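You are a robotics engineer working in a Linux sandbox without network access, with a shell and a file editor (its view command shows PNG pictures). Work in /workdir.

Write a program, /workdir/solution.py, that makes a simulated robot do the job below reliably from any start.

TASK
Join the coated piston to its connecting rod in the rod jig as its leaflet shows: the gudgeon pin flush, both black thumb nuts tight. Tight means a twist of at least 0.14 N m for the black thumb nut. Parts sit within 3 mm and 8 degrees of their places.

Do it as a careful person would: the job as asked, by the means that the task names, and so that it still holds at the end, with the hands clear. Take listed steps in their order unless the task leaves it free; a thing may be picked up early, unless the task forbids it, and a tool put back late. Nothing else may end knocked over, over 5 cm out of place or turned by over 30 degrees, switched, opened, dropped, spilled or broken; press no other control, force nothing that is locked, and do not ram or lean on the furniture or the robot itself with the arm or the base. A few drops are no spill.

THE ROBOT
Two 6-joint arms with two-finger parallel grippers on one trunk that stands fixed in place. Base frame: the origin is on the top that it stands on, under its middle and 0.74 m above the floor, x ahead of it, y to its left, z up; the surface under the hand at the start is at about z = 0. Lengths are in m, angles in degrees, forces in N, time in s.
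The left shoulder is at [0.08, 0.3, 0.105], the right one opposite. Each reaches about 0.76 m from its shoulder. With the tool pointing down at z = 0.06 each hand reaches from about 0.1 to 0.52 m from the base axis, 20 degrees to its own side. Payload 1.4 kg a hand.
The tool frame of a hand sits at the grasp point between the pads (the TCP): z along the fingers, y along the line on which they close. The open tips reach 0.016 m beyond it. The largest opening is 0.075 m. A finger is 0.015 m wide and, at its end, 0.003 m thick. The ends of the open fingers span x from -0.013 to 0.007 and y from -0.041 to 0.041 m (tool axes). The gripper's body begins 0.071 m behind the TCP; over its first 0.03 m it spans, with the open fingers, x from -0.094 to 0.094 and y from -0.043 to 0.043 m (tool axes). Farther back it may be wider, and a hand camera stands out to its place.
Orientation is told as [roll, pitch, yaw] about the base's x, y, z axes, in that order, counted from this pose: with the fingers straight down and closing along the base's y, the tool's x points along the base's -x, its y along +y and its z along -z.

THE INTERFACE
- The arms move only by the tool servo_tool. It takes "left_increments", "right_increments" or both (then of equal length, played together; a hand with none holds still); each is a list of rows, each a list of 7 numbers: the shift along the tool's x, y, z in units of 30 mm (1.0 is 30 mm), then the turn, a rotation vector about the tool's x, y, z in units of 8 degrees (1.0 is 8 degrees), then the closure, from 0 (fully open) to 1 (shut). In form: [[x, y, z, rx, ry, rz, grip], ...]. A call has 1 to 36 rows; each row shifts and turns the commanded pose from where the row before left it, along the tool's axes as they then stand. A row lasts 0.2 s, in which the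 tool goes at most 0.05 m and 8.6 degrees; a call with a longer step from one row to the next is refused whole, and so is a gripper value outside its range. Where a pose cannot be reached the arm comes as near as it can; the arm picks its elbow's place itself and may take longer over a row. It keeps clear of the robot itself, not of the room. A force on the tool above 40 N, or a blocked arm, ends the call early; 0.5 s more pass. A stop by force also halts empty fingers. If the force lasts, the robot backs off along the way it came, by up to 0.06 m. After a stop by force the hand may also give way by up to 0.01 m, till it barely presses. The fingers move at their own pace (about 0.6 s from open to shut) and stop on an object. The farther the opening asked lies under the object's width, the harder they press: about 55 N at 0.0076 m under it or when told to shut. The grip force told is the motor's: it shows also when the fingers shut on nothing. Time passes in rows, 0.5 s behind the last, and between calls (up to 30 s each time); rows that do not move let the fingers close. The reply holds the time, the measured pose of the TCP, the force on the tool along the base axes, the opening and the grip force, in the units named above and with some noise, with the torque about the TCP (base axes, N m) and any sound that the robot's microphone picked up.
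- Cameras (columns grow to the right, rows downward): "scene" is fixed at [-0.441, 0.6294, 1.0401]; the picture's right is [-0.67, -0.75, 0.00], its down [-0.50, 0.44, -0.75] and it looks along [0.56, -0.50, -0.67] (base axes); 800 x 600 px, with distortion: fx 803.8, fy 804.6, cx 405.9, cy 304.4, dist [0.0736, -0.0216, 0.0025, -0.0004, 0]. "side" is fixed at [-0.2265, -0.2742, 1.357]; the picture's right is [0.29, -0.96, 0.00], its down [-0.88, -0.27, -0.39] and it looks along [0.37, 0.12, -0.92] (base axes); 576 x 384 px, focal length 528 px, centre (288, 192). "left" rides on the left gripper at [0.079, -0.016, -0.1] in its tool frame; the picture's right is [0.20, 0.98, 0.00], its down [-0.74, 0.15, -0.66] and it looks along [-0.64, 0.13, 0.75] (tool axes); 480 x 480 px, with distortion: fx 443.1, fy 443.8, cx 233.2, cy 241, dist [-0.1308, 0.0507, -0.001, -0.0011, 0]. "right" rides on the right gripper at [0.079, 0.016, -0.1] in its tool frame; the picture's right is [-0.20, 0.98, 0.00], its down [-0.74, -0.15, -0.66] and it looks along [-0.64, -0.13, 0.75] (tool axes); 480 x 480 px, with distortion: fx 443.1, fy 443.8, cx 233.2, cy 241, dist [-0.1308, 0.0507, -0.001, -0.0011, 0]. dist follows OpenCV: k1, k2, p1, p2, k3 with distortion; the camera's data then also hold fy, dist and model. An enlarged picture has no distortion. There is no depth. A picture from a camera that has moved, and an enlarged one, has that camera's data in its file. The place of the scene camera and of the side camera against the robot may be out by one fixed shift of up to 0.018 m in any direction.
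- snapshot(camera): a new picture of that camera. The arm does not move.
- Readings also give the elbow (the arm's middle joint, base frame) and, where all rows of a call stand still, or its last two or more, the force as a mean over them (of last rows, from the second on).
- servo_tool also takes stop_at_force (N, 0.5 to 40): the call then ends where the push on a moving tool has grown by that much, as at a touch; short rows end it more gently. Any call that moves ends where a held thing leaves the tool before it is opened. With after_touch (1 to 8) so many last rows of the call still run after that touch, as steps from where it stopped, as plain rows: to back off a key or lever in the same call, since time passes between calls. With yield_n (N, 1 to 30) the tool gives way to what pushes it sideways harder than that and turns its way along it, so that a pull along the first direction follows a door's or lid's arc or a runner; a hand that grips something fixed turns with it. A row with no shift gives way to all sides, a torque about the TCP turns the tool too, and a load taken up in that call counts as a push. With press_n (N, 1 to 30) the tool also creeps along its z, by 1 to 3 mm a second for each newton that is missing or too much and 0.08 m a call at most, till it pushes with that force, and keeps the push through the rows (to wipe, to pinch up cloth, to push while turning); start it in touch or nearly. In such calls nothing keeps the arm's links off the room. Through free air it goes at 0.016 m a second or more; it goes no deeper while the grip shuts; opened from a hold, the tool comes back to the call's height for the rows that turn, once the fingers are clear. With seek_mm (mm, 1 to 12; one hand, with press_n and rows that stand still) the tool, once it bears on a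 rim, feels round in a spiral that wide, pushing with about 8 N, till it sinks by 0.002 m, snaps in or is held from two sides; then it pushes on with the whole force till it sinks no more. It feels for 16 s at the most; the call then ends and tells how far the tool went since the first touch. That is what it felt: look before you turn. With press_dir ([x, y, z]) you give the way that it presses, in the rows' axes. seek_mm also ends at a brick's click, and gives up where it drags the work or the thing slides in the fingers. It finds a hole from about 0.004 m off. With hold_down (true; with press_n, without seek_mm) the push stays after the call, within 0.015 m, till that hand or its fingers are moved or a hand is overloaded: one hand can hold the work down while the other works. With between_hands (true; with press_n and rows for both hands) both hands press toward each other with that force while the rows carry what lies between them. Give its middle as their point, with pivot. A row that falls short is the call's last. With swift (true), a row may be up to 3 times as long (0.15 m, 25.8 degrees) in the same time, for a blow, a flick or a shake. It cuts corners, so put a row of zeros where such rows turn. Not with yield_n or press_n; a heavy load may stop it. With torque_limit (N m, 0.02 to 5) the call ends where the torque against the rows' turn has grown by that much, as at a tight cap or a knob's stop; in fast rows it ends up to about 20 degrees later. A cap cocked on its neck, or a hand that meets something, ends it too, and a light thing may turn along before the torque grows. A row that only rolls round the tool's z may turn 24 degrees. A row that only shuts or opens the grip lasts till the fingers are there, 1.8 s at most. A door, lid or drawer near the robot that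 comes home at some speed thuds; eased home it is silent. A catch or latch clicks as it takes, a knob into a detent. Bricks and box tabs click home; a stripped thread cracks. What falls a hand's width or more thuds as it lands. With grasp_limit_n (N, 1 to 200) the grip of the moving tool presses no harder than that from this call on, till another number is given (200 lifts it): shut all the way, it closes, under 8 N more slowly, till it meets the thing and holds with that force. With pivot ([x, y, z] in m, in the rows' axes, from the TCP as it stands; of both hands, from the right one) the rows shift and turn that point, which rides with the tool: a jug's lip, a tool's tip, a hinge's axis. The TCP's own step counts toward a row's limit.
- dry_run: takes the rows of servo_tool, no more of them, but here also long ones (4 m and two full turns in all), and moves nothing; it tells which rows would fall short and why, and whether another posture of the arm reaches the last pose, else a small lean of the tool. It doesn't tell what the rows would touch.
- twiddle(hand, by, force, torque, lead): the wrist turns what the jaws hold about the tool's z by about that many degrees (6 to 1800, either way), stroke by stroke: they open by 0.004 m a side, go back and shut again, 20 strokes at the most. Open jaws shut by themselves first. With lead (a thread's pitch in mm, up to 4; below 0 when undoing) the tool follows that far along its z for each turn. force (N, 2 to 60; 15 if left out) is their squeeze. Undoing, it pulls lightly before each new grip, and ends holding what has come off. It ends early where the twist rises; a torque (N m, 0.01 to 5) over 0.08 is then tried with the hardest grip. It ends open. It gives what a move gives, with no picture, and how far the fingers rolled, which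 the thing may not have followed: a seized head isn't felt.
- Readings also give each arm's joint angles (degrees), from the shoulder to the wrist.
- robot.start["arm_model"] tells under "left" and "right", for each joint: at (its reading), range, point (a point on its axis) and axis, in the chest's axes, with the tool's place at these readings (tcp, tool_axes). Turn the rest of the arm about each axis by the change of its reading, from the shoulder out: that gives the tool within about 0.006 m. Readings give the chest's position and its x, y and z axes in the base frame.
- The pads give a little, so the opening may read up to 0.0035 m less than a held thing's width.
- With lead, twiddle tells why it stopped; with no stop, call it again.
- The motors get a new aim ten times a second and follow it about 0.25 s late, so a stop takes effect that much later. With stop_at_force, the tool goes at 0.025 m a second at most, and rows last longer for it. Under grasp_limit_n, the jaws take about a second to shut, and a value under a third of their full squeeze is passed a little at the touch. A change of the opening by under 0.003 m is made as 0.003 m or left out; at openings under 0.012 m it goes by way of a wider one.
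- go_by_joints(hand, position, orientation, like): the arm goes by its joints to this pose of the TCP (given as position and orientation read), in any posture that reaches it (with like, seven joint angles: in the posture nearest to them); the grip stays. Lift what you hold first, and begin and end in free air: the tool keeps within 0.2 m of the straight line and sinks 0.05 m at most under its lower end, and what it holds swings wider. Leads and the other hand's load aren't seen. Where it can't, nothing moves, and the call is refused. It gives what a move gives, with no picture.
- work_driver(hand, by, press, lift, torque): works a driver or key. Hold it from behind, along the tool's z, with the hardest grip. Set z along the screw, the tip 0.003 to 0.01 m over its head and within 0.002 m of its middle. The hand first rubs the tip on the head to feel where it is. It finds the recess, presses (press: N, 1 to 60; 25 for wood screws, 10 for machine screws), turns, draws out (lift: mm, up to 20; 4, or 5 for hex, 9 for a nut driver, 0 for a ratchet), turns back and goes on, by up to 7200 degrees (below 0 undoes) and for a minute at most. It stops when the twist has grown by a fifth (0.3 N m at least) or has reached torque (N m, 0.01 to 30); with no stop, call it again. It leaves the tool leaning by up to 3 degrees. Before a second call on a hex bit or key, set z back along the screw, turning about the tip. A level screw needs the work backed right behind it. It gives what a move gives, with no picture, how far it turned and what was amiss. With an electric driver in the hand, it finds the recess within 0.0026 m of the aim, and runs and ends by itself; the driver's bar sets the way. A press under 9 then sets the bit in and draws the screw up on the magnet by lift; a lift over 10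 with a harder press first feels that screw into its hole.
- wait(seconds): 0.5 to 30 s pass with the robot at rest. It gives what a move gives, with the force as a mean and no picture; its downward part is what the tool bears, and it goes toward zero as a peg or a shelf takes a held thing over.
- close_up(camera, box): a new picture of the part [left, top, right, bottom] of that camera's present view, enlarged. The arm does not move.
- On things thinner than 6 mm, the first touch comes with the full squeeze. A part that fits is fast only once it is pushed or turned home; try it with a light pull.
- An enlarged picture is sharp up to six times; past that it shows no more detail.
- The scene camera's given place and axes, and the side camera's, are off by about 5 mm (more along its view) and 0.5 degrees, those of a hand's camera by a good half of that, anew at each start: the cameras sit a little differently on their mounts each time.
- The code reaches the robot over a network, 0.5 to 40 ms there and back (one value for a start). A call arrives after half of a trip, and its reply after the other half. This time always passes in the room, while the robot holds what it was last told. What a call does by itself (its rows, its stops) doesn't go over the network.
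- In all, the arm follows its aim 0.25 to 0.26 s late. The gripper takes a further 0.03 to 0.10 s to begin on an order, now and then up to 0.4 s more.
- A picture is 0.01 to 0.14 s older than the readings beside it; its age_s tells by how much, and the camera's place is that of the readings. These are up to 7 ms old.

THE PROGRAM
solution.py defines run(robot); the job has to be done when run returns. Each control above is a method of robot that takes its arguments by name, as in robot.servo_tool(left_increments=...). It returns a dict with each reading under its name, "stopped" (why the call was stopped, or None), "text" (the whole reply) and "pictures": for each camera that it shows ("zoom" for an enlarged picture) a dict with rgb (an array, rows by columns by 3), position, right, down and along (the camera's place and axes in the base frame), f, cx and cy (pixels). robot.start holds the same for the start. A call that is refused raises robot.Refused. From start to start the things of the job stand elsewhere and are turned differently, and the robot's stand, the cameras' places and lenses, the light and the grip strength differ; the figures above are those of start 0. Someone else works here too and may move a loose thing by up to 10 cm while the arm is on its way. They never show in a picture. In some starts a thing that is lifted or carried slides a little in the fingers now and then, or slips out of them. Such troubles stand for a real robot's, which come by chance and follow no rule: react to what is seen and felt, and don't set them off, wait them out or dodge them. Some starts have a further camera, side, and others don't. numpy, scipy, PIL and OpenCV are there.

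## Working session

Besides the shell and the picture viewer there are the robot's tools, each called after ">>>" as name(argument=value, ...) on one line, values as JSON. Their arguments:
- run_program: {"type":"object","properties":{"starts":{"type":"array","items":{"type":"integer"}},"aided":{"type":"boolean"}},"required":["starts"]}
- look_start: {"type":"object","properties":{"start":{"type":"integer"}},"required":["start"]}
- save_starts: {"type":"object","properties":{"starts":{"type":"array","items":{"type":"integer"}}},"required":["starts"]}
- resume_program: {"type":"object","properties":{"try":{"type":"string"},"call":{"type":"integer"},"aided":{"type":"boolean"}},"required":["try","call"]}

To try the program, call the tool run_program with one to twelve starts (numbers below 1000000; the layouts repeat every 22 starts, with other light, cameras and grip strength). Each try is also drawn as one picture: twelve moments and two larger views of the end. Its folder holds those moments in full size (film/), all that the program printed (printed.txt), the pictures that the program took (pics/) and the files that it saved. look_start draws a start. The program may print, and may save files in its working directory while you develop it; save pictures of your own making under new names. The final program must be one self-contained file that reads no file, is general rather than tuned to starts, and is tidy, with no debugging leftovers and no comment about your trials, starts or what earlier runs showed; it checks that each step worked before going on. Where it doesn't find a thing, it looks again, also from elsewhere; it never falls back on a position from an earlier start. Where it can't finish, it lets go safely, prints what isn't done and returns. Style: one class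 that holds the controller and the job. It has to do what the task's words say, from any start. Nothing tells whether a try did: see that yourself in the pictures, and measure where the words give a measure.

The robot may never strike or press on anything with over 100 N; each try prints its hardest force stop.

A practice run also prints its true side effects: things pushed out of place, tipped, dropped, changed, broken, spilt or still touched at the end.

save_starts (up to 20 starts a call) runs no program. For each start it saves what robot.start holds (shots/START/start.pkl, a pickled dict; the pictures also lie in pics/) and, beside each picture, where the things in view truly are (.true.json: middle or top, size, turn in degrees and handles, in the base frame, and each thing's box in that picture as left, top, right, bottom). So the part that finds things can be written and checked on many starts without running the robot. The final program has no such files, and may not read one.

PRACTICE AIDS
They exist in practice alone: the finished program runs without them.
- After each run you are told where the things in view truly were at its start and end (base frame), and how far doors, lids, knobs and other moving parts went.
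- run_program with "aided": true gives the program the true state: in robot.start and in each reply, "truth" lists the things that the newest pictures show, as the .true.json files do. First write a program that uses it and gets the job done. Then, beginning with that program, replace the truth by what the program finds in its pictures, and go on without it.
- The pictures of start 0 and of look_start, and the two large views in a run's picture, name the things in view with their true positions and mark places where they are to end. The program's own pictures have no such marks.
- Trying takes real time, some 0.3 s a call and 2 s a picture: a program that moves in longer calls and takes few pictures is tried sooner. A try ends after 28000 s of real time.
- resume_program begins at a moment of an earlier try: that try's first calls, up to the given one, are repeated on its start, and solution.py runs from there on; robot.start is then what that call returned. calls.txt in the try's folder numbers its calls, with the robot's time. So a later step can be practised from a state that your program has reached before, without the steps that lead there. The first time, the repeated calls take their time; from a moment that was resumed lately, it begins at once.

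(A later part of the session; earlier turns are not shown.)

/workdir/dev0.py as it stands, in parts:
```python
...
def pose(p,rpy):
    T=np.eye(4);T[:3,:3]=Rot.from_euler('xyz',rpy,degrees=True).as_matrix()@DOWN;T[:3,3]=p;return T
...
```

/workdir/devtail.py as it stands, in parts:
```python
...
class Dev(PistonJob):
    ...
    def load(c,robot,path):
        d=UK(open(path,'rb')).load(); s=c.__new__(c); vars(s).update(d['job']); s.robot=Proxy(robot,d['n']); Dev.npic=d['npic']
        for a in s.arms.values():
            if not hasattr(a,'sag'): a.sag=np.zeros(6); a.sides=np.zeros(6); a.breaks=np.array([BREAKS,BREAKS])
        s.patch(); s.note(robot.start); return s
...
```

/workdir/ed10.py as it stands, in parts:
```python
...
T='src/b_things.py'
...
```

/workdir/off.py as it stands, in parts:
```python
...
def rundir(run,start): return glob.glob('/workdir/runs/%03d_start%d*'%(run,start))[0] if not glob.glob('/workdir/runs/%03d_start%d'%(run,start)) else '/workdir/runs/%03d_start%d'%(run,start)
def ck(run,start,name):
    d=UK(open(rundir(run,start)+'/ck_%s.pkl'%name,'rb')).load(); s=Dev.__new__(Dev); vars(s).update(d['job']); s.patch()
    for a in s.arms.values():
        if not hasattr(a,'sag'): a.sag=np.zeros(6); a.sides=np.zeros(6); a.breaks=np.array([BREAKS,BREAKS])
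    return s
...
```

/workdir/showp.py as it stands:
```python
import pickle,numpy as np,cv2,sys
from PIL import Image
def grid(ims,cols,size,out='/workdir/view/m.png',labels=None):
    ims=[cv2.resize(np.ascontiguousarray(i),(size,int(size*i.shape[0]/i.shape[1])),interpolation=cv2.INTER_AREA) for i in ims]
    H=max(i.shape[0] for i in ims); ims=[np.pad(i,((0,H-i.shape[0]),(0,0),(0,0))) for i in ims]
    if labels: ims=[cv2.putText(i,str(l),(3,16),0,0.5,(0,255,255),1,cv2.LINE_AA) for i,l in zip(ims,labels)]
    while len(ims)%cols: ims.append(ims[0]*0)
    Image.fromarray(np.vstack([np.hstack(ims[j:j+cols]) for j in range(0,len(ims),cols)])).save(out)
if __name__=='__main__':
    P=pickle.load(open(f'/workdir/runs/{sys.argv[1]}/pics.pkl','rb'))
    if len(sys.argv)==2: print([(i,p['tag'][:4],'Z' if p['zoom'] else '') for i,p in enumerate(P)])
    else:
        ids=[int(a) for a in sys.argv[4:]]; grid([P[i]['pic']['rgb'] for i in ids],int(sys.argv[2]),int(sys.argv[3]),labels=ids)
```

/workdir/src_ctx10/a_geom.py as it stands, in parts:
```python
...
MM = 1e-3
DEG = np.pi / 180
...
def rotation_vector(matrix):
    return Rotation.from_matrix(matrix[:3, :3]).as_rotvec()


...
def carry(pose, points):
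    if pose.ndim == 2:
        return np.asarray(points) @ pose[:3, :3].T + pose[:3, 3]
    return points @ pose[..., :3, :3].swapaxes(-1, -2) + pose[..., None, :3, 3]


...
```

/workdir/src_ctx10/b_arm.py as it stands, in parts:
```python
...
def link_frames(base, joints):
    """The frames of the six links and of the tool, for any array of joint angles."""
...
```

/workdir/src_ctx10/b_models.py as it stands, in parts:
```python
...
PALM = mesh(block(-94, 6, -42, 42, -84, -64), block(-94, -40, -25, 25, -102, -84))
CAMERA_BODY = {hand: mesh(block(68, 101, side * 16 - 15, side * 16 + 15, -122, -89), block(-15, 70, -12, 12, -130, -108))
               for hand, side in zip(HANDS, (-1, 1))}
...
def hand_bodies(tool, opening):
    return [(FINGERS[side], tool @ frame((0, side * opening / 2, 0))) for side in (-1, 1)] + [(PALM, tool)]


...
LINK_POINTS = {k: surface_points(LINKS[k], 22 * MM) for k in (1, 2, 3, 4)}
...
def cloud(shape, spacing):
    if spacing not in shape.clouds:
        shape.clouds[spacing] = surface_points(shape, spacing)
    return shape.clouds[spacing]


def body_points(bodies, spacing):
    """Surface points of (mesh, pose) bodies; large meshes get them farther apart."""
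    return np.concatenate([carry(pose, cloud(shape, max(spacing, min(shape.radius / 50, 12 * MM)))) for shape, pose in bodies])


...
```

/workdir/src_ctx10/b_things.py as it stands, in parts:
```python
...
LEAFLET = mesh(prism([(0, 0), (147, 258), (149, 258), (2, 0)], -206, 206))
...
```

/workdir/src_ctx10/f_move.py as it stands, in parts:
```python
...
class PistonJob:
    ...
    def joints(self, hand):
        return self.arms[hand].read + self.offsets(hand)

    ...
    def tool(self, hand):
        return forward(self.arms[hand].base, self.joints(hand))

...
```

View /workdir/view/m.png

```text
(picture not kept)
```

```bash
cd /workdir && n=$(grep -n "STEP near nut" runs/028_start4/log.txt | head -1 | cut -d: -f1); sed -n "$n,\$p" runs/028_start4/log.txt | grep -v "^     " | sed -E 's/ (cup|pis|pin|she|spo) [0-9]+\/[0-9]+ [0-9.]+//g' | cut -c1-190 | awk 'NR<75'
```

```text
STEP near nut True t 1667.1 
CHECKPOINT near nut call 1077 t 1667.1 cpu 286
 open_up nut right 10.8 room 2.0 0s
PICK nut far nut right 17.3 at [ 186.4  -111.15    0.05] tilts [20, 19] tcp [-6.7  -1.8  21.37] z [ 0.33  0.09 -0.94] x [-0.91 -0.24 -0.34] way [0. 0. 1.] cpu 286
  grip right 30.0 -> 30.0 0.0
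  #397 r   jig 61/390 3.3 nut 74/244 3.1
  settle True 2 3.2 -> [-0.01  0.20  1.07 | 0.07 -0.08  0.16] F [1.3, -0.1, -0.7]
  #398 r   jig 57/291 2.3 nut 77/233 0.3
  settle True 6 1.7 -> [-0.73 -0.04 -0.07 | 0.63 -0.16  0.12] F [0.3, 1.9, -1.2]
  #399 r   jig 59/264 1.4 nut 79/229 0.5
  settle True 5 1.0 -> [ 0.34  0.25  0.31 |-0.24  0.17 -0.20] F [0.3, 0.8, -1.5]
  grip right 0.0 -> 17.9 18.3
  #400 r   jig 57/549 1.1 nut 76/186 1.0
  #401 r [-3.74  3.38 17.43 |-0.02  0.76  0.89]  jig 67/75 1.3 nut 79/188 0.3
 watcher True az 65 el 48 d 301
  #402 r [-2.28  3.21 18.57 | 0.27  0.71  0.71]  jig 71/63 0.2 cap 68/183 1.3 nut 78/190 0.2
  #403 l [-2.46  3.61 18.36 | 0.05  0.59  0.56]  jig 62/117 3.3 rod 49/117 5.2 cap 66/274 4.4 nut 68/72 7.7 nut 60/91 4.9
 watcher True az 160 el 8 d 242
  #404 r [-1.96  3.52 18.76 | 0.08  0.54  0.47]  jig 72/72 0.3 cap 67/182 0.2 nut 79/184 0.1
  #405 l [-3.53 -2.48 30.26 |-1.58  0.53  0.14]  rod 68/53 10.5 !cap 26/98 5.8 !nut 18/169 11.3 nut* 54/115 13.9
 thread rod 13.600000000000001
  settle True 4 4.4 -> [ 0.07 -0.45  0.80 | 1.23 -0.05 -0.06] F [-2.7, -2.8, -1.7]
  #406 r [-12.67  4.66 26.03 |-0.45  0.11  1.30]  cap 69/140 2.6 nut* 79/172 12.8
  #407 l [-13.03  4.85 26.81 |-0.23 -0.03  1.24]  !rod 11/29 5.2 !she 11/38 2.8 !cap 23/131 2.6 !nut 14/165 10.0 nut 51/156 3.0
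  settle True 5 13.9 -> [ 0.32 -0.02 -0.76 |-0.69  0.85  0.78] F [-2.1, -0.8, -1.3]
  #408 r [ 3.93 -0.80 26.49 | 0.92 -0.85 -0.83]  jig 69/69 0.6 rod 69/53 2.7 cap 62/159 0.7 nut* 78/163 5.6
  #409 l [ 2.49 -3.20 29.15 | 0.42 -0.43 -0.80]  rod 57/31 5.2 cap 42/55 3.5 !nut 12/161 16.2 nut* 52/136 3.4
  settle True 1 4.1 -> [-0.28  0.74 -0.21 |-1.09 -0.08  0.46] F [-1.0, -0.8, -2.7]
  #410 r [-2.76  0.60 29.36 | 1.43 -0.14 -0.55]  cap 64/154 1.2 nut 77/165 4.3
  #411 l [-2.60  0.63 29.17 | 1.42 -0.09 -0.47]  rod 58/37 0.6 !cap 32/68 0.7 !nut 10/163 3.4 nut 54/111 2.2
  #412 r [-0.63  1.06 18.04 | 0.46 -0.00  0.29]  jig 63/50 1.1 cap 67/183 0.9 nut 76/165 1.2
  #413 l [-1.15  0.96 18.61 | 0.28 -0.33  0.29]  rod 58/37 1.4 !spo 3/48 0.6 !she 4/36 4.9 !cap 12/203 4.0 !nut 10/193 1.0 nut* 44/117 8.3
  settle True 6 3.8 -> [ 0.31 -0.11  0.00 | 0.63  0.22 -0.39] F [1.2, 0.2, 0.0]
  #414 r [ 0.09  0.03 15.05 |-0.60 -0.25  0.44]  jig 64/44 0.5 cap 67/192 0.1 nut 78/162 0.6
  #415 l [-0.10  0.04 15.29 |-0.56 -0.34  0.48]  rod 54/41 1.2 !spo 4/56 0.7 !she 3/82 0.6 !cap 13/230 5.6 !nut 10/198 8.4 !nut* 42/131 2.2
  settle True 2 4.1 -> [-0.25 -0.07  0.37 | 1.18 -0.23 -0.49] F [-0.9, -0.6, -0.3]
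  #416 r [ 0.19 -0.01 10.43 |-1.19  0.45  0.44]  cap 69/202 0.7 nut 78/154 0.3
  #417 l [ 0.19 -0.01 10.43 |-1.19  0.45  0.44]  !spo 20/72 4.6 !she 37/191 17.2 !cap 31/275 6.1 !nut 19/184 9.8 !nut* 37/136 1.5
 through
  settle False 8 3.5 -> [-0.66  0.19 -1.93 | 2.08 -1.39 -0.59] F [0.8, 1.3, 1.5]
  #418 r [ 0.81  0.33  8.81 |-2.02  1.46  0.55]  cap 69/208 0.7 nut 79/150 0.4
  #419 l [ 0.81  0.33  8.81 |-2.02  1.46  0.55]  !spo 23/76 4.1 !she 38/185 13.0 !cap 21/319 5.7 !nut 24/188 10.0 !nut* 36/183 13.4
  settle False 8 2.4 -> [-0.46 -0.66 -1.81 | 1.99 -0.96 -0.32] F [1.4, -0.4, 2.0]
  SHOVE [0.   0.49 0.4  0.27 0.04 0.  ] left [-0.30 -0.58 -1.42 |-0.40  0.48 -0.14] F [-0.1, 0.8, 0.4]
  settle True 2 2.1 -> [ 0.06 -0.06 -0.20 |-0.45  0.76 -0.07] F [1.4, 1.5, 0.2]
  #420 r [ 0.64 -0.65 10.13 | 0.43 -0.78  0.16]  jig 73/50 2.2 cap 67/198 0.6 nut 78/147 0.4
  #421 l [ 0.64 -0.65 10.13 | 0.43 -0.78  0.16]  !spo 18/70 3.5 !she 38/182 14.4 !cap 32/270 6.1 !nut 18/216 7.1 !nut* 38/147 3.2
  settle True 6 3.3 -> [-0.05 -0.24 -1.23 |-0.33 -0.13 -0.32] F [-1.7, -2.0, -2.1]
  #422 r [-0.13  0.27  8.39 | 0.23  0.27  0.46]  jig 69/39 0.8 cap 66/190 0.2 nut 78/59 1.7 nut 75/148 0.3
  #423 l [-0.13  0.27  8.39 | 0.23  0.27  0.46]  !spo 24/82 4.4 !she 40/119 9.2 !cap 27/265 8.0 !nut 37/284 10.6 !nut* 39/127 2.3
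  grip right 26.0 -> 26.1 0.0
STROKE PLAN right 138 tilt 15 q [ 39.8   18.23 -13.92  80.13  14.37 -67.05  40.78  14.39  -8.48  69.31   0.7   -0.66  41.79  18.07 -13.72  79.7  -13.19  65.49]
  grip right 30.0 -> 30.0 0.0
 watcher True az 134 el 48 d 303
  #424 l [-0.08  0.47  5.02 | 0.28  0.37  0.59]  jig 52/143 2.9 rod 54/62 3.5 cap 69/234 3.6 nut 57/86 2.3 !nut* 27/180 23.8
  #425 r [-0.83  1.11  5.46 |-0.07 -0.05  1.11]  jig 69/162 1.5 rod 43/131 0.9 cap 64/277 1.3 !nut* 14/149 15.4
  settle True 6 4.0 -> [-0.39 -0.08 -0.66 | 0.44  0.00  0.26] F [0.3, 0.4, -0.4]
  grip right 0.0 -> 3.9 30.7
  grip right 30.0 -> 30.0 0.0
TROUBLE the nut is not between the fingers
REGROUP far nut
 watcher True az -174 el 55 d 205
 watcher True az 113 el 56 d 208
  #426 l [-1.00  1.12  5.57 |-0.08 -0.54  0.94]  jig 69/117 1.8 rod 52/99 1.1 cap 73/188 1.1 !nut* 27/187 23.0
  #427 r [-1.03  1.12  5.56 |-0.08 -0.55  0.95]  jig 61/232 0.7 cap 75/215 1.4 nut 70/31 3.7 !nut* 31/112 25.9
  ident nut True #429 score 0.54 shown 0.89 colour 0.86 around 0.01 [452.02  16.3    5.11]
regrouped; missing []
 open_up nut right 10.7 room 2.0 0s
 open_up nut left 10.9 room 2.0 2s
PICK nut RELAY left 13.3 at [449.25  16.26   9.92] tilts [40, 36] tcp [-7.11  0.    4.12] z [0.77 0.   0.64] x [ 0.64  0.   -0.77] way None cpu 348
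  grip left 29.9 -> 29.6 0.1
  #430 l   nut 60/253 4.5
  settle False 6 6.8 -> [ 0.27 -1.41 -0.98 |-0.97 -1.07 -0.48] F [0.3, -0.3, 0.1]
  #431 l   nut 60/250 1.0
```

```bash
cd /workdir && python off.py 28 4 300 4:403,404,405,406,407,422,423,424
```

```text
(no output)
```

View /workdir/view/m.png

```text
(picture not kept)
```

```bash
cd /workdir && grep -v '^$' src/c_vision.py | sed -n '/^def visible_edges/,$p'; grep -v '^$' src/c_find.py | sed -n '/^def locate/,/^def [a-z_]*(.*$/p' | head -60
```

```text
def visible_edges(view, bodies, screens, spacing):
    """Edge points and directions of some bodies in the room's axes; screens only hide them."""
    triangles = front_triangles(view, list(bodies) + list(screens) + view.screens)
    points, along = [], []
    for shape, pose in bodies:
        samples = edge_samples(view, shape, pose, spacing, triangles)
        points.append(carry(pose, samples.points))
        along.append(samples.along @ pose[:3, :3].T)
    return np.concatenate(points), np.concatenate(along)
def edge_pixels(view, points, along):
    spots = project(view, points)
    tangents = unit(project(view, points + 1e-4 * along) - spots)
    return spots, tangents[:, ::-1] * [1, -1]
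def edge_strength(across, along):
    """From 0 to 1: how clearly the tones change across a line and not along it."""
    power = np.maximum(across - 2 * along, 0)
    return power / (power + EDGE_CONTRAST ** 2)
def nearby_edges(view, spots, normals, reach):
    """Scans across each model edge; gives the offsets of the picture's edges there and their strengths."""
    steps = np.arange(-reach - 2, reach + 3, dtype=float)
    tangents = normals[:, ::-1] * [-1, 1]
    lines = []
    for side in (-1.5, 0, 1.5):
        where = (spots + side * tangents)[:, None] + steps[:, None] * normals[:, None]
        lines.append(cv2.remap(view.tones, where.astype(np.float32), None, cv2.INTER_LINEAR,
                               borderMode=cv2.BORDER_REPLICATE))
    mean = sum(lines) / 3
    across = np.sum((mean[:, 2:] - mean[:, :-2]) ** 2, axis=2) / 4
    along = np.sum((lines[2] - lines[0])[:, 1:-1] ** 2, axis=2) / 9
    slope = np.sqrt(across)
    before, here, after = slope[:, :-2], slope[:, 1:-1], slope[:, 2:]
    peak = (here >= before) & (here > after)
    offsets = steps[2:-2] + 0.5 * (after - before) / np.maximum(2 * here - before - after, 1e-6) * peak
    return offsets, edge_strength(across, along)[:, 1:-1] * peak * (here / (here + 3 * EDGE_CONTRAST) + 1) / 2
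def match_edges(offsets, strengths, moved, width):
    """Picks for each model edge the best edge of the picture near where it now lies."""
    closeness = strengths / (1 + ((offsets - moved[:, None]) / width) ** 2) ** 2
    best = np.argmax(closeness, axis=1)
    rows = np.arange(len(best))
    return offsets[rows, best] - moved, closeness[rows, best]
def edge_jacobian(view, pivot, points, normals):
    """How far edge points move across their edges, in pixels, for a twist in the pivot's axes."""
    seen = carry(inverse(view.pose), points)
    scaled = normals * view.focal / seen[:, 2:]
    pull = np.c_[scaled, -np.sum(scaled * seen[:, :2], axis=1) / seen[:, 2]] @ view.pose[:3, :3].T @ pivot[:3, :3]
    return np.c_[pull, np.cross(carry(inverse(pivot), points), pull)]
def fit(views, bodies, screens, pivot, slack, reaches=(12, 6, 3), start=np.eye(4), spacing=5):
    """Moves bodies as one till their edges lie on the pictures' edges.
    The slack tells how far they may be from where they are given, as a twist in the pivot's axes.
    The result holds the move, the share of the edges that were found and the twist's covariance."""
    twist = pose_twist(inverse(pivot) @ start @ pivot)
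    prior = np.diag(1 / np.square(slack)) if np.ndim(slack) == 1 else np.linalg.inv(slack)
    information, found = prior, np.zeros(0)
    for reach in reaches:
        move = pivot @ twist_pose(twist) @ inverse(pivot)
        scans = []
        for view in views:
            points, along = visible_edges(view, [(shape, move @ pose) for shape, pose in bodies], screens, spacing)
            if len(points):
                spots, normals = edge_pixels(view, points, along)
                scans.append((*nearby_edges(view, spots, normals, reach),
                              edge_jacobian(view, move @ pivot, points, normals)))
        if not scans:
            break
        offsets, strengths, jacobian = (np.concatenate(each) for each in zip(*scans))
        step = np.zeros(6)
        for width in np.geomspace(reach * 0.7, max(reach * 0.3, 1.2), 5):
            gaps, weights = match_edges(offsets, strengths, jacobian @ step, width)
            weighted = jacobian.T * weights / (0.7 * width) ** 2
            information = weighted @ jacobian + prior
            step += np.linalg.solve(information, weighted @ gaps - prior @ (twist + step))
        found = match_edges(offsets, strengths, jacobian @ step, 2.5)[1]
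        twist = pose_twist(twist_pose(twist) @ twist_pose(step))
    return Record(move=pivot @ twist_pose(twist) @ inverse(pivot), twist=twist, count=len(found),
                  score=found.sum() / (len(found) + 5), covariance=np.linalg.inv(information))
def responses(view, shrink):
    """Edge strengths in eight directions, on a picture shrunk by a factor."""
    if shrink not in view.responses:
        tones = cv2.resize(view.tones, None, fx=1 / shrink, fy=1 / shrink, interpolation=cv2.INTER_AREA)
        dx, dy = (cv2.Sobel(tones, -1, *order, scale=1 / 8) for order in ((1, 0), (0, 1)))
        xx, xy, yy = (np.sum(each, axis=2) / shrink for each in (dx * dx, dx * dy, dy * dy))
        maps = []
        for angle in np.arange(8) * np.pi / 8:
            across = xx * np.cos(angle) ** 2 + xy * np.sin(2 * angle) + yy * np.sin(angle) ** 2
            strength = edge_strength(across, xx + yy - across).astype(np.float32)
            maps.append(cv2.GaussianBlur(strength, (0, 0), 0.7))
        view.responses[shrink] = maps
    return view.responses[shrink]
def best_shift(view, bodies, screens, reach, shrink=2):
    """Slides the bodies' edges over the picture; gives the best shift in pixels and its score."""
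    points, along = visible_edges(view, bodies, screens, 3 * shrink)
    if len(points) < 8:
        return np.zeros(2), 0.0
    spots, normals = edge_pixels(view, points, along)
    reach = int(reach / shrink) + 1
    maps = [np.pad(each, reach + 1) for each in responses(view, shrink)]
    directions = np.round(np.arctan2(normals[:, 1], normals[:, 0]) * 8 / np.pi).astype(int) % 8
    total = np.zeros((2 * reach + 1, 2 * reach + 1), np.float32)
    for (u, v), direction in zip(np.round((spots + 0.5) / shrink + 0.5).astype(int), directions):
        total += maps[direction][v:v + 2 * reach + 1, u:u + 2 * reach + 1]
    v, u = np.unravel_index(np.argmax(total), total.shape)
    return (np.array([u, v]) - reach) * shrink, total[v, u] / (len(points) + 5)
def sideways(view, point, shift):
    """The move square to the line of sight that shifts a point by so many pixels."""
    depth = carry(inverse(view.pose), point)[2]
    return frame(view.pose[:3, :2] @ (shift / view.focal * depth))
def locate(view, shape, pose, screens, prior, slack, rng):
    """Fits a shape whose pose has a covariance, starting from as many guesses as some slack calls for."""
    pivot = frame(carry(pose, shape.middle))
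    scale = pixels_per_metre(view, pivot[:3, 3])
    shift, turn = slack[:3].max(), np.linalg.norm(slack[3:]) * shape.radius
    starts = [np.eye(4)]
    if max(shift, turn) * scale > 3:
        twists = [np.zeros(6), *rng.multivariate_normal(np.zeros(6), prior, int(min(turn * scale, 40)))]
        poses = [pivot @ twist_pose(twist) @ inverse(pivot) @ pose for twist in twists]
        starts += [each.pose @ inverse(pose) for each in search(view, shape, poses, screens, 2 * slack, 3 * shift, 4)[:2]]
    fits = [fit([view], [(shape, pose)], screens, pivot, prior, (7, 4, 3), start, 4) for start in starts]
    return max(fits, key=lambda each: each.score - 0.002 * each.twist @ np.linalg.solve(prior, each.twist))
def colour_match(view, likeness, shape, pose, known):
```

```bash
cd /workdir && n=$(grep -n "PICK nut RELAY" runs/028_start4/log.txt | head -1 | cut -d: -f1); sed -n "$n,\$p" runs/028_start4/log.txt | grep -v "^     " | sed -E 's/ (cup|pis|pin|she|spo) [0-9]+\/[0-9]+ [0-9.]+//g' | cut -c1-160 | awk 'NR<75'
```

```text
PICK nut RELAY left 13.3 at [449.25  16.26   9.92] tilts [40, 36] tcp [-7.11  0.    4.12] z [0.77 0.   0.64] x [ 0.64  0.   -0.77] way None cpu 348
  grip left 29.9 -> 29.6 0.1
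  #430 l   nut 60/253 4.5
  settle False 6 6.8 -> [ 0.27 -1.41 -0.98 |-0.97 -1.07 -0.48] F [0.3, -0.3, 0.1]
  #431 l   nut 60/250 1.0
  settle False 1 5.7 -> [-2.51 -1.81 -5.08 |-0.22 -0.26 -0.43] F [0.6, -0.8, 1.5]
  #432 l   nut 62/250 0.5
  settle False 8 6.0 -> [-1.13  1.18 -5.74 |-0.17 -0.24 -0.30] F [-3.7, 5.3, -0.8]
TROUBLE the hand was held up on its way to the nut
REGROUP far nut
  ident nut True #434 score 0.55 shown 0.87 colour 0.87 around 0.01 [450.7   16.52   7.33]
regrouped; missing []
 open_up nut right 10.7 room 2.0 0s
 open_up nut left 10.8 room 2.0 2s
PICK nut RELAY left 13.3 at [448.78  16.4   10.47] tilts [38, 36] tcp [-5.96  0.    5.08] z [0.77 0.   0.64] x [ 0.64  0.   -0.77] way None cpu 373
  grip left 29.9 -> 29.6 0.1
  #435 l   nut 59/250 5.0
  settle True 3 5.5 -> [-0.08 -0.87  0.61 | 0.05 -0.69 -0.05] F [-4.1, 5.0, -2.3]
  #436 l   nut 61/251 1.4
  settle False 20 3.7 -> [-3.79  3.09 -9.25 | 0.42  0.61 -0.08] F [-5.4, 5.4, -1.0]
  #437 l   nut 63/253 1.8
  settle False 1 9.2 -> [-2.09  1.43 -6.05 | 0.04  0.23 -0.33] F [0.2, -2.1, -0.3]
TROUBLE the hand was held up on its way to the nut
REGROUP far nut
  ident nut True #439 score 0.56 shown 0.92 colour 0.85 around 0.03 [449.43  17.08   9.32]
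regrouped; missing []
 open_up nut right 10.7 room 2.0 0s
 open_up nut left 10.5 room 2.0 2s
PICK nut RELAY left 10.6 at [448.92  17.09  10.38] tilts [38, 36] tcp [-5.96  0.    5.08] z [0.77 0.   0.64] x [ 0.64  0.   -0.77] way None cpu 401
  grip left 29.9 -> 29.6 0.0
  #440 l   nut 59/252 3.9
  settle False 4 5.1 -> [-10.80  9.08 -9.76 | 1.96  1.60 -0.15] F [-7.4, 10.3, -1.6]
  #441 l   nut 57/258 1.5
  settle False 4 2.5 -> [-4.48  3.69 -7.72 | 0.94  0.44 -0.52] F [-6.5, 6.9, -0.9]
  #442 l   nut* 62/233 9.7
  settle False 1 13.5 -> [-5.10  4.67 -7.50 |-4.03 -2.29 -4.71] F [-7.3, 7.4, -1.9]
TROUBLE the hand was held up on its way to the nut
REGROUP far nut
  ident nut True #445 score 0.61 shown 0.82 colour 0.89 around 0.02 [452.43  24.74   6.83]
regrouped; missing []
 open_up nut right 10.7 room 2.0 0s
 open_up nut left 10.1 room 2.0 2s
PICK nut RELAY left 17.1 at [451.28  22.1   10.22] tilts [16, 4] tcp [ 0.   10.26 13.1 ] z [-0.   -1.    0.09] x [0.   0.09 1.  ] way None cpu 431
  grip left 29.9 -> 29.6 0.0
  #446 l   nut 69/225 3.7
  settle True 5 2.9 -> [ 0.29  0.04  0.50 | 0.26 -0.72  0.34] F [-6.0, 4.0, -2.0]
  #447 l   nut 73/227 1.7
  settle False 20 4.3 -> [-0.17  0.04 -1.44 | 0.51  0.87  0.16] F [-3.1, 2.1, -0.9]
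  #448 l   nut 77/229 0.9
  settle False 20 2.2 -> [-0.67  1.00 -2.27 |-0.26  0.61 -0.08] F [-2.8, 1.4, -0.4]
  grip left 0.0 -> 19.1 18.5
  #449 l   nut 79/207 1.1
  #450 l   nut 82/206 0.8
  settle True 1 4.6 -> [-0.75 -1.35 -0.51 |-0.05  0.05  0.06] F [-3.1, 1.9, -1.0]
  grip left 25.9 -> 26.1 0.0
  #451 l   nut 74/219 3.4
 open_up nut left 13.3 room 2.0 1s
PICK nut RELAY right 13.0 at [208.6   86.6    9.93] tilts [42, 36] tcp [ 2.34  8.73 21.58] z [-0.2  -0.74 -0.64] x [-0.17 -0.62  0.77] way None cpu 435
  grip right 29.9 -> 30.0 0.0
  #452 r   nut 66/263 6.4
  settle True 2 9.7 -> [-0.66  0.06  0.39 |-0.24 -0.31  0.28] F [-0.1, 2.2, -0.3]
  #453 r   nut 62/270 3.3
  settle False 20 4.3 -> [-0.61  0.14 -2.68 | 0.87  0.09  0.37] F [-0.3, -3.7, 0.4]
  #454 r   nut 69/271 1.2
  settle False 20 3.2 -> [-0.66 -0.11 -3.82 |-0.43  0.62  0.27] F [-0.3, -5.9, -0.7]
  grip right 0.0 -> 18.7 18.0
  #455 r   nut 65/263 0.8
  #456 r   nut 72/267 1.3
  STOPPED right None ['right hand out of reach, approached as far as the arm can']
  STOPPED right None ['right hand out of reach, approached as far as the arm can']
  STOPPED right None ['right hand out of reach, approached as far as the arm can']
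  settle False 2 37.6 -> [-0.07 -1.30 -27.36 |-0.20  0.52 -0.23] F [-2.1, -1.8, 1.4]
  grip right 25.9 -> 25.7 0.0
  #457 r   !nut* 24/282 24.7
```

```bash
cd /workdir && cat > t84.py <<'E'
from t67 import *
import t67
j=ck(28,4,'far_nut')
P=pickle.load(open(rundir(28,4)+'/pulses.pkl','rb'))
print('leaflet',j.room['leaflet'][1][:3,3]*1e3,rotation_vector(j.room['leaflet'][1])/DEG,'jig',j.jig.pose[:3,3]*1e3)
for i,p in enumerate(P):
    h,b,c,a,n,r,br,q,k,F,M=p
    if i>len(P)-330 and h=='left' and np.hypot(F[0],F[1])>9:
        j.arms[h].read=r; T=j.tool(h)
        arm=j.arms[h]; q=j.joints(h); fr=link_frames(arm.base,q)
        B=dict(fing=body_points(hand_bodies(T,.03)[:2],3*MM),palm=carry(T,cloud(PALM,6*MM)),cam=carry(T,cloud(CAMERA_BODY[h],6*MM)),links=np.concatenate([carry(fr[k],LINK_POINTS[k]) for k in LINK_POINTS]))
        O={'leaf':(LEAFLET,j.room['leaflet'][1]),**{'%s%d'%(t.kind,k):(t.shape,t.pose) for k,t in enumerate([j.jig,*j.parts]) if t.pose is not None}}
        out=sorted((cKDTree(body_points([o],2*MM)).query(Q)[0].min()*1e3,b,n) for n,o in O.items() for b,Q in B.items())[:2]
        print(i,(q/DEG).round(),T[:3,3]*1e3,'z',T[:3,2],'x',T[:3,0],F,M,[('%.1f'%d,b,n) for d,b,n in out],'low %.1f'%(min(Q[:,2].min() for Q in B.values())*1e3))
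E
python t84.py | awk 'NR%3==1' | cut -c1-260; ls shots | head -30; python - <<'E'
import json,glob
f=glob.glob('/workdir/shots/4/**/*scene*.true.json',recursive=True); print(f)
d=json.load(open(f[0])); print([ (t.get('name'),t.get('middle')) for t in (d if isinstance(d,list) else d.get('things',d))])
E
```

```text
leaflet [479.44 -24.29   0.63] [-0.18 -0.33 -0.41] jig [286.57 -49.75   0.  ]
800 [-45.  53. -37.  74.  41. -95.] [455.64  17.85  23.85] z [ 0.46  0.47 -0.76] x [-0.47 -0.59 -0.65] [-6.0, 7.5, -1.4] [0.01, -0.03, -0.04] [('8.7', 'fing', 'leaf'), ('18.8', 'cam', 'jig0')] low 8.6
818 [-46.  59. -52.  86.  39. -97.] [452.77   4.76  43.49] z [ 0.43  0.47 -0.77] x [-0.48 -0.6  -0.63] [-6.6, 10.2, -0.8] [-0.05, 0.03, -0.02] [('20.9', 'fing', 'leaf'), ('31.2', 'cam', 'jig0')] low 28.4
826 [-44.  58. -46.  78.  41. -84.] [462.41  20.25  24.58] z [ 0.46  0.48 -0.75] x [-0.6  -0.45 -0.66] [-7.3, 7.4, -1.9] [-0.06, 0.02, 0.05] [('3.1', 'fing', 'leaf'), ('16.7', 'cam', 'jig0')] low 8.9
0
1
10
11
12
13
14
15
16
17
18
19
2
3
4
5
6
7
8
9
[]Traceback (most recent call last):
  File "<stdin>", line 3, in <module>
IndexError: list index out of range
```

```bash
cd /workdir && sed -n 1,22p src/b_arm.py; sed -n 36,50p src/b_arm.py | head -20; python - <<'E'
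from off import *
P=pickle.load(open(rundir(28,4)+'/pulses.pkl','rb'))
for i in list(range(764,790))+list(range(816,828)):
    h,b,c,a,n,r,br,q,k,F,M=P[i]
    print(i,h[0],n,'q',(r/DEG).round(),'aim-b',((a[0] if n==2 else a[-2])-b)/DEG,'rest-r',(a[-1]-r)/DEG,'moved',(r-b)/DEG,F)
E
```

```text
# ---------------------------------------------------------------- the arms

HANDS = ('left', 'right')
OTHER = {'left': 'right', 'right': 'left'}
WIDEST = 0.075
ARM_BASE = {'left': frame((0.06, 0.3, 0)), 'right': frame((0.06, -0.3, 0))}
SHOULDER, UPPER_ARM, FOREARM, WRIST = np.array([[20, 0, 105], [0, 0, 264], [245, 0, 60], [74, 0, 0]]) * MM
FLANGE_TO_TOOL = frame((166.3 * MM, 0, -44 * MM), rotation(90 * DEG * EY))
JOINT_AXES = (2, 1, 1, 1, 2, 0)
JOINT_LOW = np.array([-147, -87, -87, -88, -87, -117]) * DEG
JOINT_HIGH = np.array([147, 117, 84, 88, 87, 117]) * DEG
LEVERS = np.array([0.35, 0.4, 0.35, 0.25, 0.18, 0.13])

# The joints' friction: how far they trail when they move, how large a pulse breaks them loose (the first and the last
# rebound from pulses), how much of the excess they then go and how unevenly. The first joint has some backlash, which
# a slight push keeps on one side.
LAG = np.array([0.4, 1.05, 1.0, 0.7, 0.6, 0.55]) * DEG
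BREAKS = np.array([0, 1.45, 1.3, 0.9, 0.7, 0]) * DEG
PULSE_GAIN = 0.45
JUMPS = np.array([0.25, 0.17, 0.17, 0.12, 0.06, 0.4]) * DEG


def link_frames(base, joints):
    """The frames of the six links and of the tool, for any array of joint angles."""
    joints = np.asarray(joints)
    pose, frames = base, []
    for k, origin in enumerate((np.zeros(3), SHOULDER, UPPER_ARM, FOREARM, WRIST, np.zeros(3))):
        step = np.tile(frame(origin), joints.shape[:-1] + (1, 1))
        a, b = (JOINT_AXES[k] + 1) % 3, (JOINT_AXES[k] + 2) % 3
        step[..., a, a] = step[..., b, b] = np.cos(joints[..., k])
        step[..., b, a] = np.sin(joints[..., k])
        step[..., a, b] = -step[..., b, a]
        pose = pose @ step
        frames.append(pose)
    return frames + [pose @ FLANGE_TO_TOOL]
764 l 4 q [ -45.   52.  -35.   74.   38. -100.] aim-b [ 0.09 -2.78  2.86 -1.02  0.12 -0.78] rest-r [ 0.11 -1.48  0.59 -0.08  0.06 -0.14] moved [-0.02 -0.25  1.27 -0.24  0.07 -0.08] [-0.9, -0.4, -2.4]
765 l 2 q [ -45.   52.  -36.   74.   38. -100.] aim-b [ 0.11 -4.45  0.6  -2.64  1.62 -0.14] rest-r [-0.   -1.27  1.53 -0.23 -0.05 -0.22] moved [ 0.11 -0.11 -0.92  0.19  0.19  0.08] [-4.1, 4.8, -1.0]
766 l 4 q [ -45.   52.  -36.   74.   38. -100.] aim-b [ 0.09 -2.91  2.68 -1.32 -0.86 -0.1 ] rest-r [-0.01 -1.78  1.28 -0.1   0.01 -0.14] moved [ 0.1  -0.08  0.4  -0.53 -0.28  0.03] [1.0, -2.4, -1.4]
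767 l 4 q [ -45.   52.  -37.   75.   38. -101.] aim-b [-1.   -1.    0.87  1.09  0.08 -0.89] rest-r [-0.43 -1.03  2.01 -1.31  0.08 -0.12] moved [-0.37  0.03 -1.14  1.71  0.   -0.22] [0.3, -0.3, 0.1]
768 l 7 q [-44.  51. -33.  71.  38. -98.] aim-b [ 1.6  -2.99  7.05 -6.91  0.16  2.94] rest-r [ 0.28 -1.17  1.54 -1.5   0.14 -0.31] moved [ 1.12 -0.77  4.51 -4.71  0.02  2.7 ] [0.2, -3.1, -0.3]
769 l 4 q [-43.  51. -33.  70.  38. -98.] aim-b [ 0.79 -0.79  0.98 -1.95  0.12 -1.01] rest-r [-0.21 -0.8   1.86 -0.77  0.14 -0.46] moved [ 0.8   0.01 -0.87 -0.49 -0.02  0.  ] [0.6, -0.8, 1.5]
770 l 4 q [-44.  51. -33.  69.  38. -98.] aim-b [-1.07 -0.79  3.1  -1.68  0.12 -0.17] rest-r [-0.48 -0.79  1.23 -0.26 -0.05 -0.18] moved [-0.38 -0.    0.87 -0.72  0.17  0.01] [0.9, 0.1, 0.1]
771 l 4 q [-44.  51. -33.  70.  38. -98.] aim-b [-0.79 -0.79  0.98 -0.05 -0.75 -0.17] rest-r [-0.45 -0.78  1.22 -0.52 -0.15 -0.16] moved [-0.14 -0.   -0.23  0.47 -0.01 -0.01] [-2.9, 3.0, -0.2]
772 l 2 q [-44.  51. -32.  69.  38. -98.] aim-b [-0.45 -0.79  2.9  -3.02 -2.49 -0.16] rest-r [-0.41 -0.72  0.9   0.27  0.1  -0.18] moved [-0.04 -0.06  0.29 -0.64 -0.28  0.02] [-2.0, 0.9, -0.6]
773 l 2 q [-44.  51. -33.  70.  38. -98.] aim-b [-0.41 -0.79  2.59 -0.05 -1.91 -0.18] rest-r [-0.41 -0.84  1.13 -0.43  0.09 -0.17] moved [-0.01  0.06 -0.04  0.38 -0.09 -0.01] [-3.1, 4.4, -1.4]
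774 l 2 q [-44.  51. -32.  70.  38. -98.] aim-b [-0.41 -0.79  2.9  -2.55 -1.76 -0.17] rest-r [-0.38 -0.75  1.05 -0.27  0.06 -0.16] moved [-0.03 -0.04  0.04  0.01  0.01 -0.01] [-4.5, 5.8, -1.7]
775 l 2 q [-44.  51. -33.  70.  37. -98.] aim-b [-0.38 -0.79  3.23 -3.03 -1.71 -0.16] rest-r [-0.37 -0.8   1.55 -0.59  0.14 -0.15] moved [-0.01  0.01 -0.42  0.28 -0.03 -0.01] [-4.6, 6.5, -1.7]
776 l 2 q [-44.  52. -34.  70.  38. -98.] aim-b [-0.37  1.68  0.98 -2.54  0.12 -0.15] rest-r [-0.36 -1.23  1.7  -0.55  0.1  -0.15] moved [-0.01  0.62 -0.72  0.41  0.02 -0.01] [-3.6, 4.9, -0.9]
777 l 4 q [-44.  52. -35.  71.  38. -98.] aim-b [-0.38 -0.79  0.98 -0.05  0.12 -0.91] rest-r [-0.38 -0.76  1.95 -0.86  0.1  -0.21] moved [-0.   -0.03 -0.97  0.81  0.03 -0.14] [-3.7, 5.3, -0.8]
778 l 18 q [ -47.   53.  -47.   84.   37. -102.] aim-b [ -3.89   2.03 -11.08  12.84   0.07  -5.23] rest-r [-0.44 -0.38  1.94 -0.94  0.12 -0.34] moved [ -3.26   1.36 -12.02  13.08  -0.06  -4.34] [-6.9, 9.6, -2.4]
779 l 28 q [  1. -15.  -5.  79.  -2.  -4.] aim-b [ 48.39 -69.75  43.08  -5.84 -40.43  99.51] rest-r [ 0.42 -0.3   0.39  0.07 -0.26  0.47] moved [ 47.77 -68.4   41.69  -5.2  -39.56  98.49] [-0.1, -1.8, 0.7]
780 r 22 q [  78.    6.    3.   72.  -48. -109.] aim-b [  78.     22.63    9.65  -10.52  -49.15 -110.78] rest-r [-0.19 -0.13 -0.63 -0.02 -0.43 -0.72] moved [  77.99   21.71    9.28   -9.8   -48.12 -109.5 ] [0.7, -1.3, -1.1]
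781 r 22 q [  0. -16.  -6.  82.  -1.   0.] aim-b [-78.15 -22.8  -10.54   9.95  48.18 109.14] rest-r [-0.6   0.74  0.25 -0.34  0.5   0.06] moved [-77.35 -22.49  -9.79   9.59  47.08 108.53] [-1.2, -1.0, 0.0]
782 l 3 q [  1. -15.  -5.  79.  -2.  -4.] aim-b [ 0.28 -0.37  0.36  0.13 -0.24  0.45] rest-r [ 0.26 -0.41  0.3   0.18 -0.24  0.45] moved [ 0.01  0.04  0.06 -0.05  0.    0.  ] [-1.0, -0.8, -0.4]
783 l 26 q [ -47.   49.  -38.   77.   36. -100.] aim-b [-48.07  64.63 -31.81  -2.62  38.83 -97.5 ] rest-r [-0.31 -1.2   1.96 -0.35  0.51 -0.74] moved [-47.55  64.78 -32.78  -2.27  37.72 -96.2 ] [0.0, 1.2, 0.0]
784 l 11 q [ -44.   54.  -41.   77.   38. -100.] aim-b [ 2.36  3.95 -1.38 -0.11  2.89 -1.18] rest-r [-0.01 -1.29  2.95 -0.7   0.3  -0.53] moved [ 2.17  4.19 -3.33  0.59  1.99 -0.1 ] [1.7, -2.9, 1.7]
785 l 2 q [ -44.   54.  -41.   78.   37. -100.] aim-b [-0.01 -1.    4.02 -0.   -1.8  -0.53] rest-r [-0.05 -0.91  1.69 -0.49  0.33 -0.55] moved [ 0.04 -0.09 -0.09  0.49 -0.27  0.02] [-5.6, 6.6, -1.1]
786 l 4 q [ -44.   54.  -41.   78.   37. -100.] aim-b [ 0.11 -1.    3.24 -1.32  0.23 -0.36] rest-r [ 0.08 -1.09  1.75 -0.62  0.23 -0.42] moved [0.03 0.09 0.48 0.   0.   0.06] [-3.3, 3.2, -1.1]
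787 l 2 q [ -44.   54.  -40.   77.   37. -100.] aim-b [ 0.08 -1.    3.45 -2.95 -1.59 -0.42] rest-r [ 0.11 -0.91  0.68  0.09  0.26 -0.34] moved [-0.02 -0.09  0.71 -0.6  -0.14 -0.08] [-4.1, 5.0, -2.3]
788 l 7 q [-44.  53. -36.  73.  38. -98.] aim-b [ 1.12 -3.11  6.72 -5.7   1.31  1.87] rest-r [ 0.2  -1.25  1.5  -0.95  0.29 -0.39] moved [ 0.72 -0.82  4.22 -4.05  0.42  1.72] [0.1, -0.9, -0.9]
789 l 4 q [-43.  53. -36.  72.  38. -98.] aim-b [ 0.66 -1.    1.2  -1.86  0.25 -0.37] rest-r [-0.11 -0.96  1.91 -0.46  0.24 -0.39] moved [ 0.58 -0.04 -0.71 -0.7   0.01  0.02] [2.4, -2.2, 0.3]
816 l 10 q [ -44.   58.  -50.   84.   37. -100.] aim-b [ 2.19  2.25  3.61 -3.73  2.96 -1.27] rest-r [-0.04 -1.05  2.24 -1.02  0.36 -0.34] moved [ 2.03  2.25  0.38 -2.    2.   -0.38] [-6.8, 7.1, -2.1]
817 l 4 q [ -45.   58.  -50.   84.   37. -100.] aim-b [-1.03 -1.    2.97 -0.84  0.27 -0.25] rest-r [-0.42 -1.02  2.07 -1.14  0.26 -0.23] moved [-0.42  0.02 -0.1   0.29  0.01 -0.03] [-5.6, 7.7, -2.5]
818 l 2 q [ -45.   59.  -53.   85.   37. -100.] aim-b [-0.42 -1.    4.26 -3.26 -2.09 -0.23] rest-r [-0.45 -1.23  4.23 -1.62  0.54 -0.23] moved [ 0.04  0.23 -2.61  0.56 -0.48  0.  ] [-6.6, 10.2, -0.8]
819 l 4 q [ -45.   59.  -54.   86.   37. -100.] aim-b [-0.3  -1.    4.25 -0.84  0.27 -0.25] rest-r [-0.37 -1.66  4.66 -2.05  0.26 -0.27] moved [ 0.07  0.66 -1.41  1.2   0.01  0.02] [-3.9, 5.4, -0.8]
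820 l 4 q [ -45.   61.  -56.   86.   37. -100.] aim-b [-0.77  0.67  4.26 -0.84  1.27 -0.25] rest-r [-0.45 -1.89  5.35 -0.65  0.29 -0.25] moved [-0.12  1.52 -2.09 -0.19  0.38 -0.  ] [-7.4, 10.3, -1.6]
821 l 10 q [-43.  58. -45.  80.  38. -98.] aim-b [ 1.5  -5.96 14.54 -8.54  1.16  2.21] rest-r [-0.14 -2.11  2.85 -1.55  0.06 -0.03] moved [ 1.44 -2.8  10.7  -6.29  0.49  1.69] [4.4, -5.1, 0.6]
822 l 2 q [-43.  58. -46.  80.  37. -98.] aim-b [-0.14 -1.    1.2   2.02 -2.31 -0.03] rest-r [-0.2  -0.91  2.29 -1.78  0.35 -0.11] moved [ 0.06 -0.09 -1.09  0.89 -0.4   0.08] [-3.1, 3.0, -1.3]
823 l 4 q [-43.  58. -46.  79.  37. -98.] aim-b [ 0.05 -1.    3.44 -2.39  0.19 -0.16] rest-r [ 0.05 -0.99  1.75 -0.61  0.16 -0.19] moved [-0.   -0.01  0.7  -1.08  0.03  0.03] [-6.1, 5.8, -2.0]
824 l 2 q [-43.  58. -47.  81.  37. -98.] aim-b [ 0.05 -1.    3.69  1.92 -1.87 -0.19] rest-r [ 0.05 -1.04  2.96 -2.19  0.3  -0.09] moved [ 0.01  0.04 -1.47  1.3  -0.23 -0.1 ] [-4.5, 4.0, -0.6]
825 l 4 q [-43.  58. -47.  80.  37. -98.] aim-b [ 0.05 -1.    4.15 -2.59  0.19  0.63] rest-r [ 0.02 -0.98  2.97 -1.47  0.16 -0.02] moved [ 0.03 -0.02  0.18 -0.42  0.03  0.1 ] [-6.5, 6.9, -0.9]
826 l 4 q [-43.  58. -46.  78.  39. -87.] aim-b [ 0.05 -1.    4.55 -5.02  2.45 12.38] rest-r [ 0.08 -1.07  2.96 -1.54  0.2   0.36] moved [-0.02  0.07  0.59 -2.78  1.65 11.47] [-7.3, 7.4, -1.9]
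827 l 27 q [  1. -16.  -4.  78.  -2.  -4.] aim-b [ 44.52 -75.08  43.12   1.16 -41.69  83.96] rest-r [ 0.53 -0.23  0.01  0.32 -0.23  0.68] moved [ 43.79 -73.8   42.11   0.14 -40.87  82.72] [-2.3, -1.2, -3.2]
```

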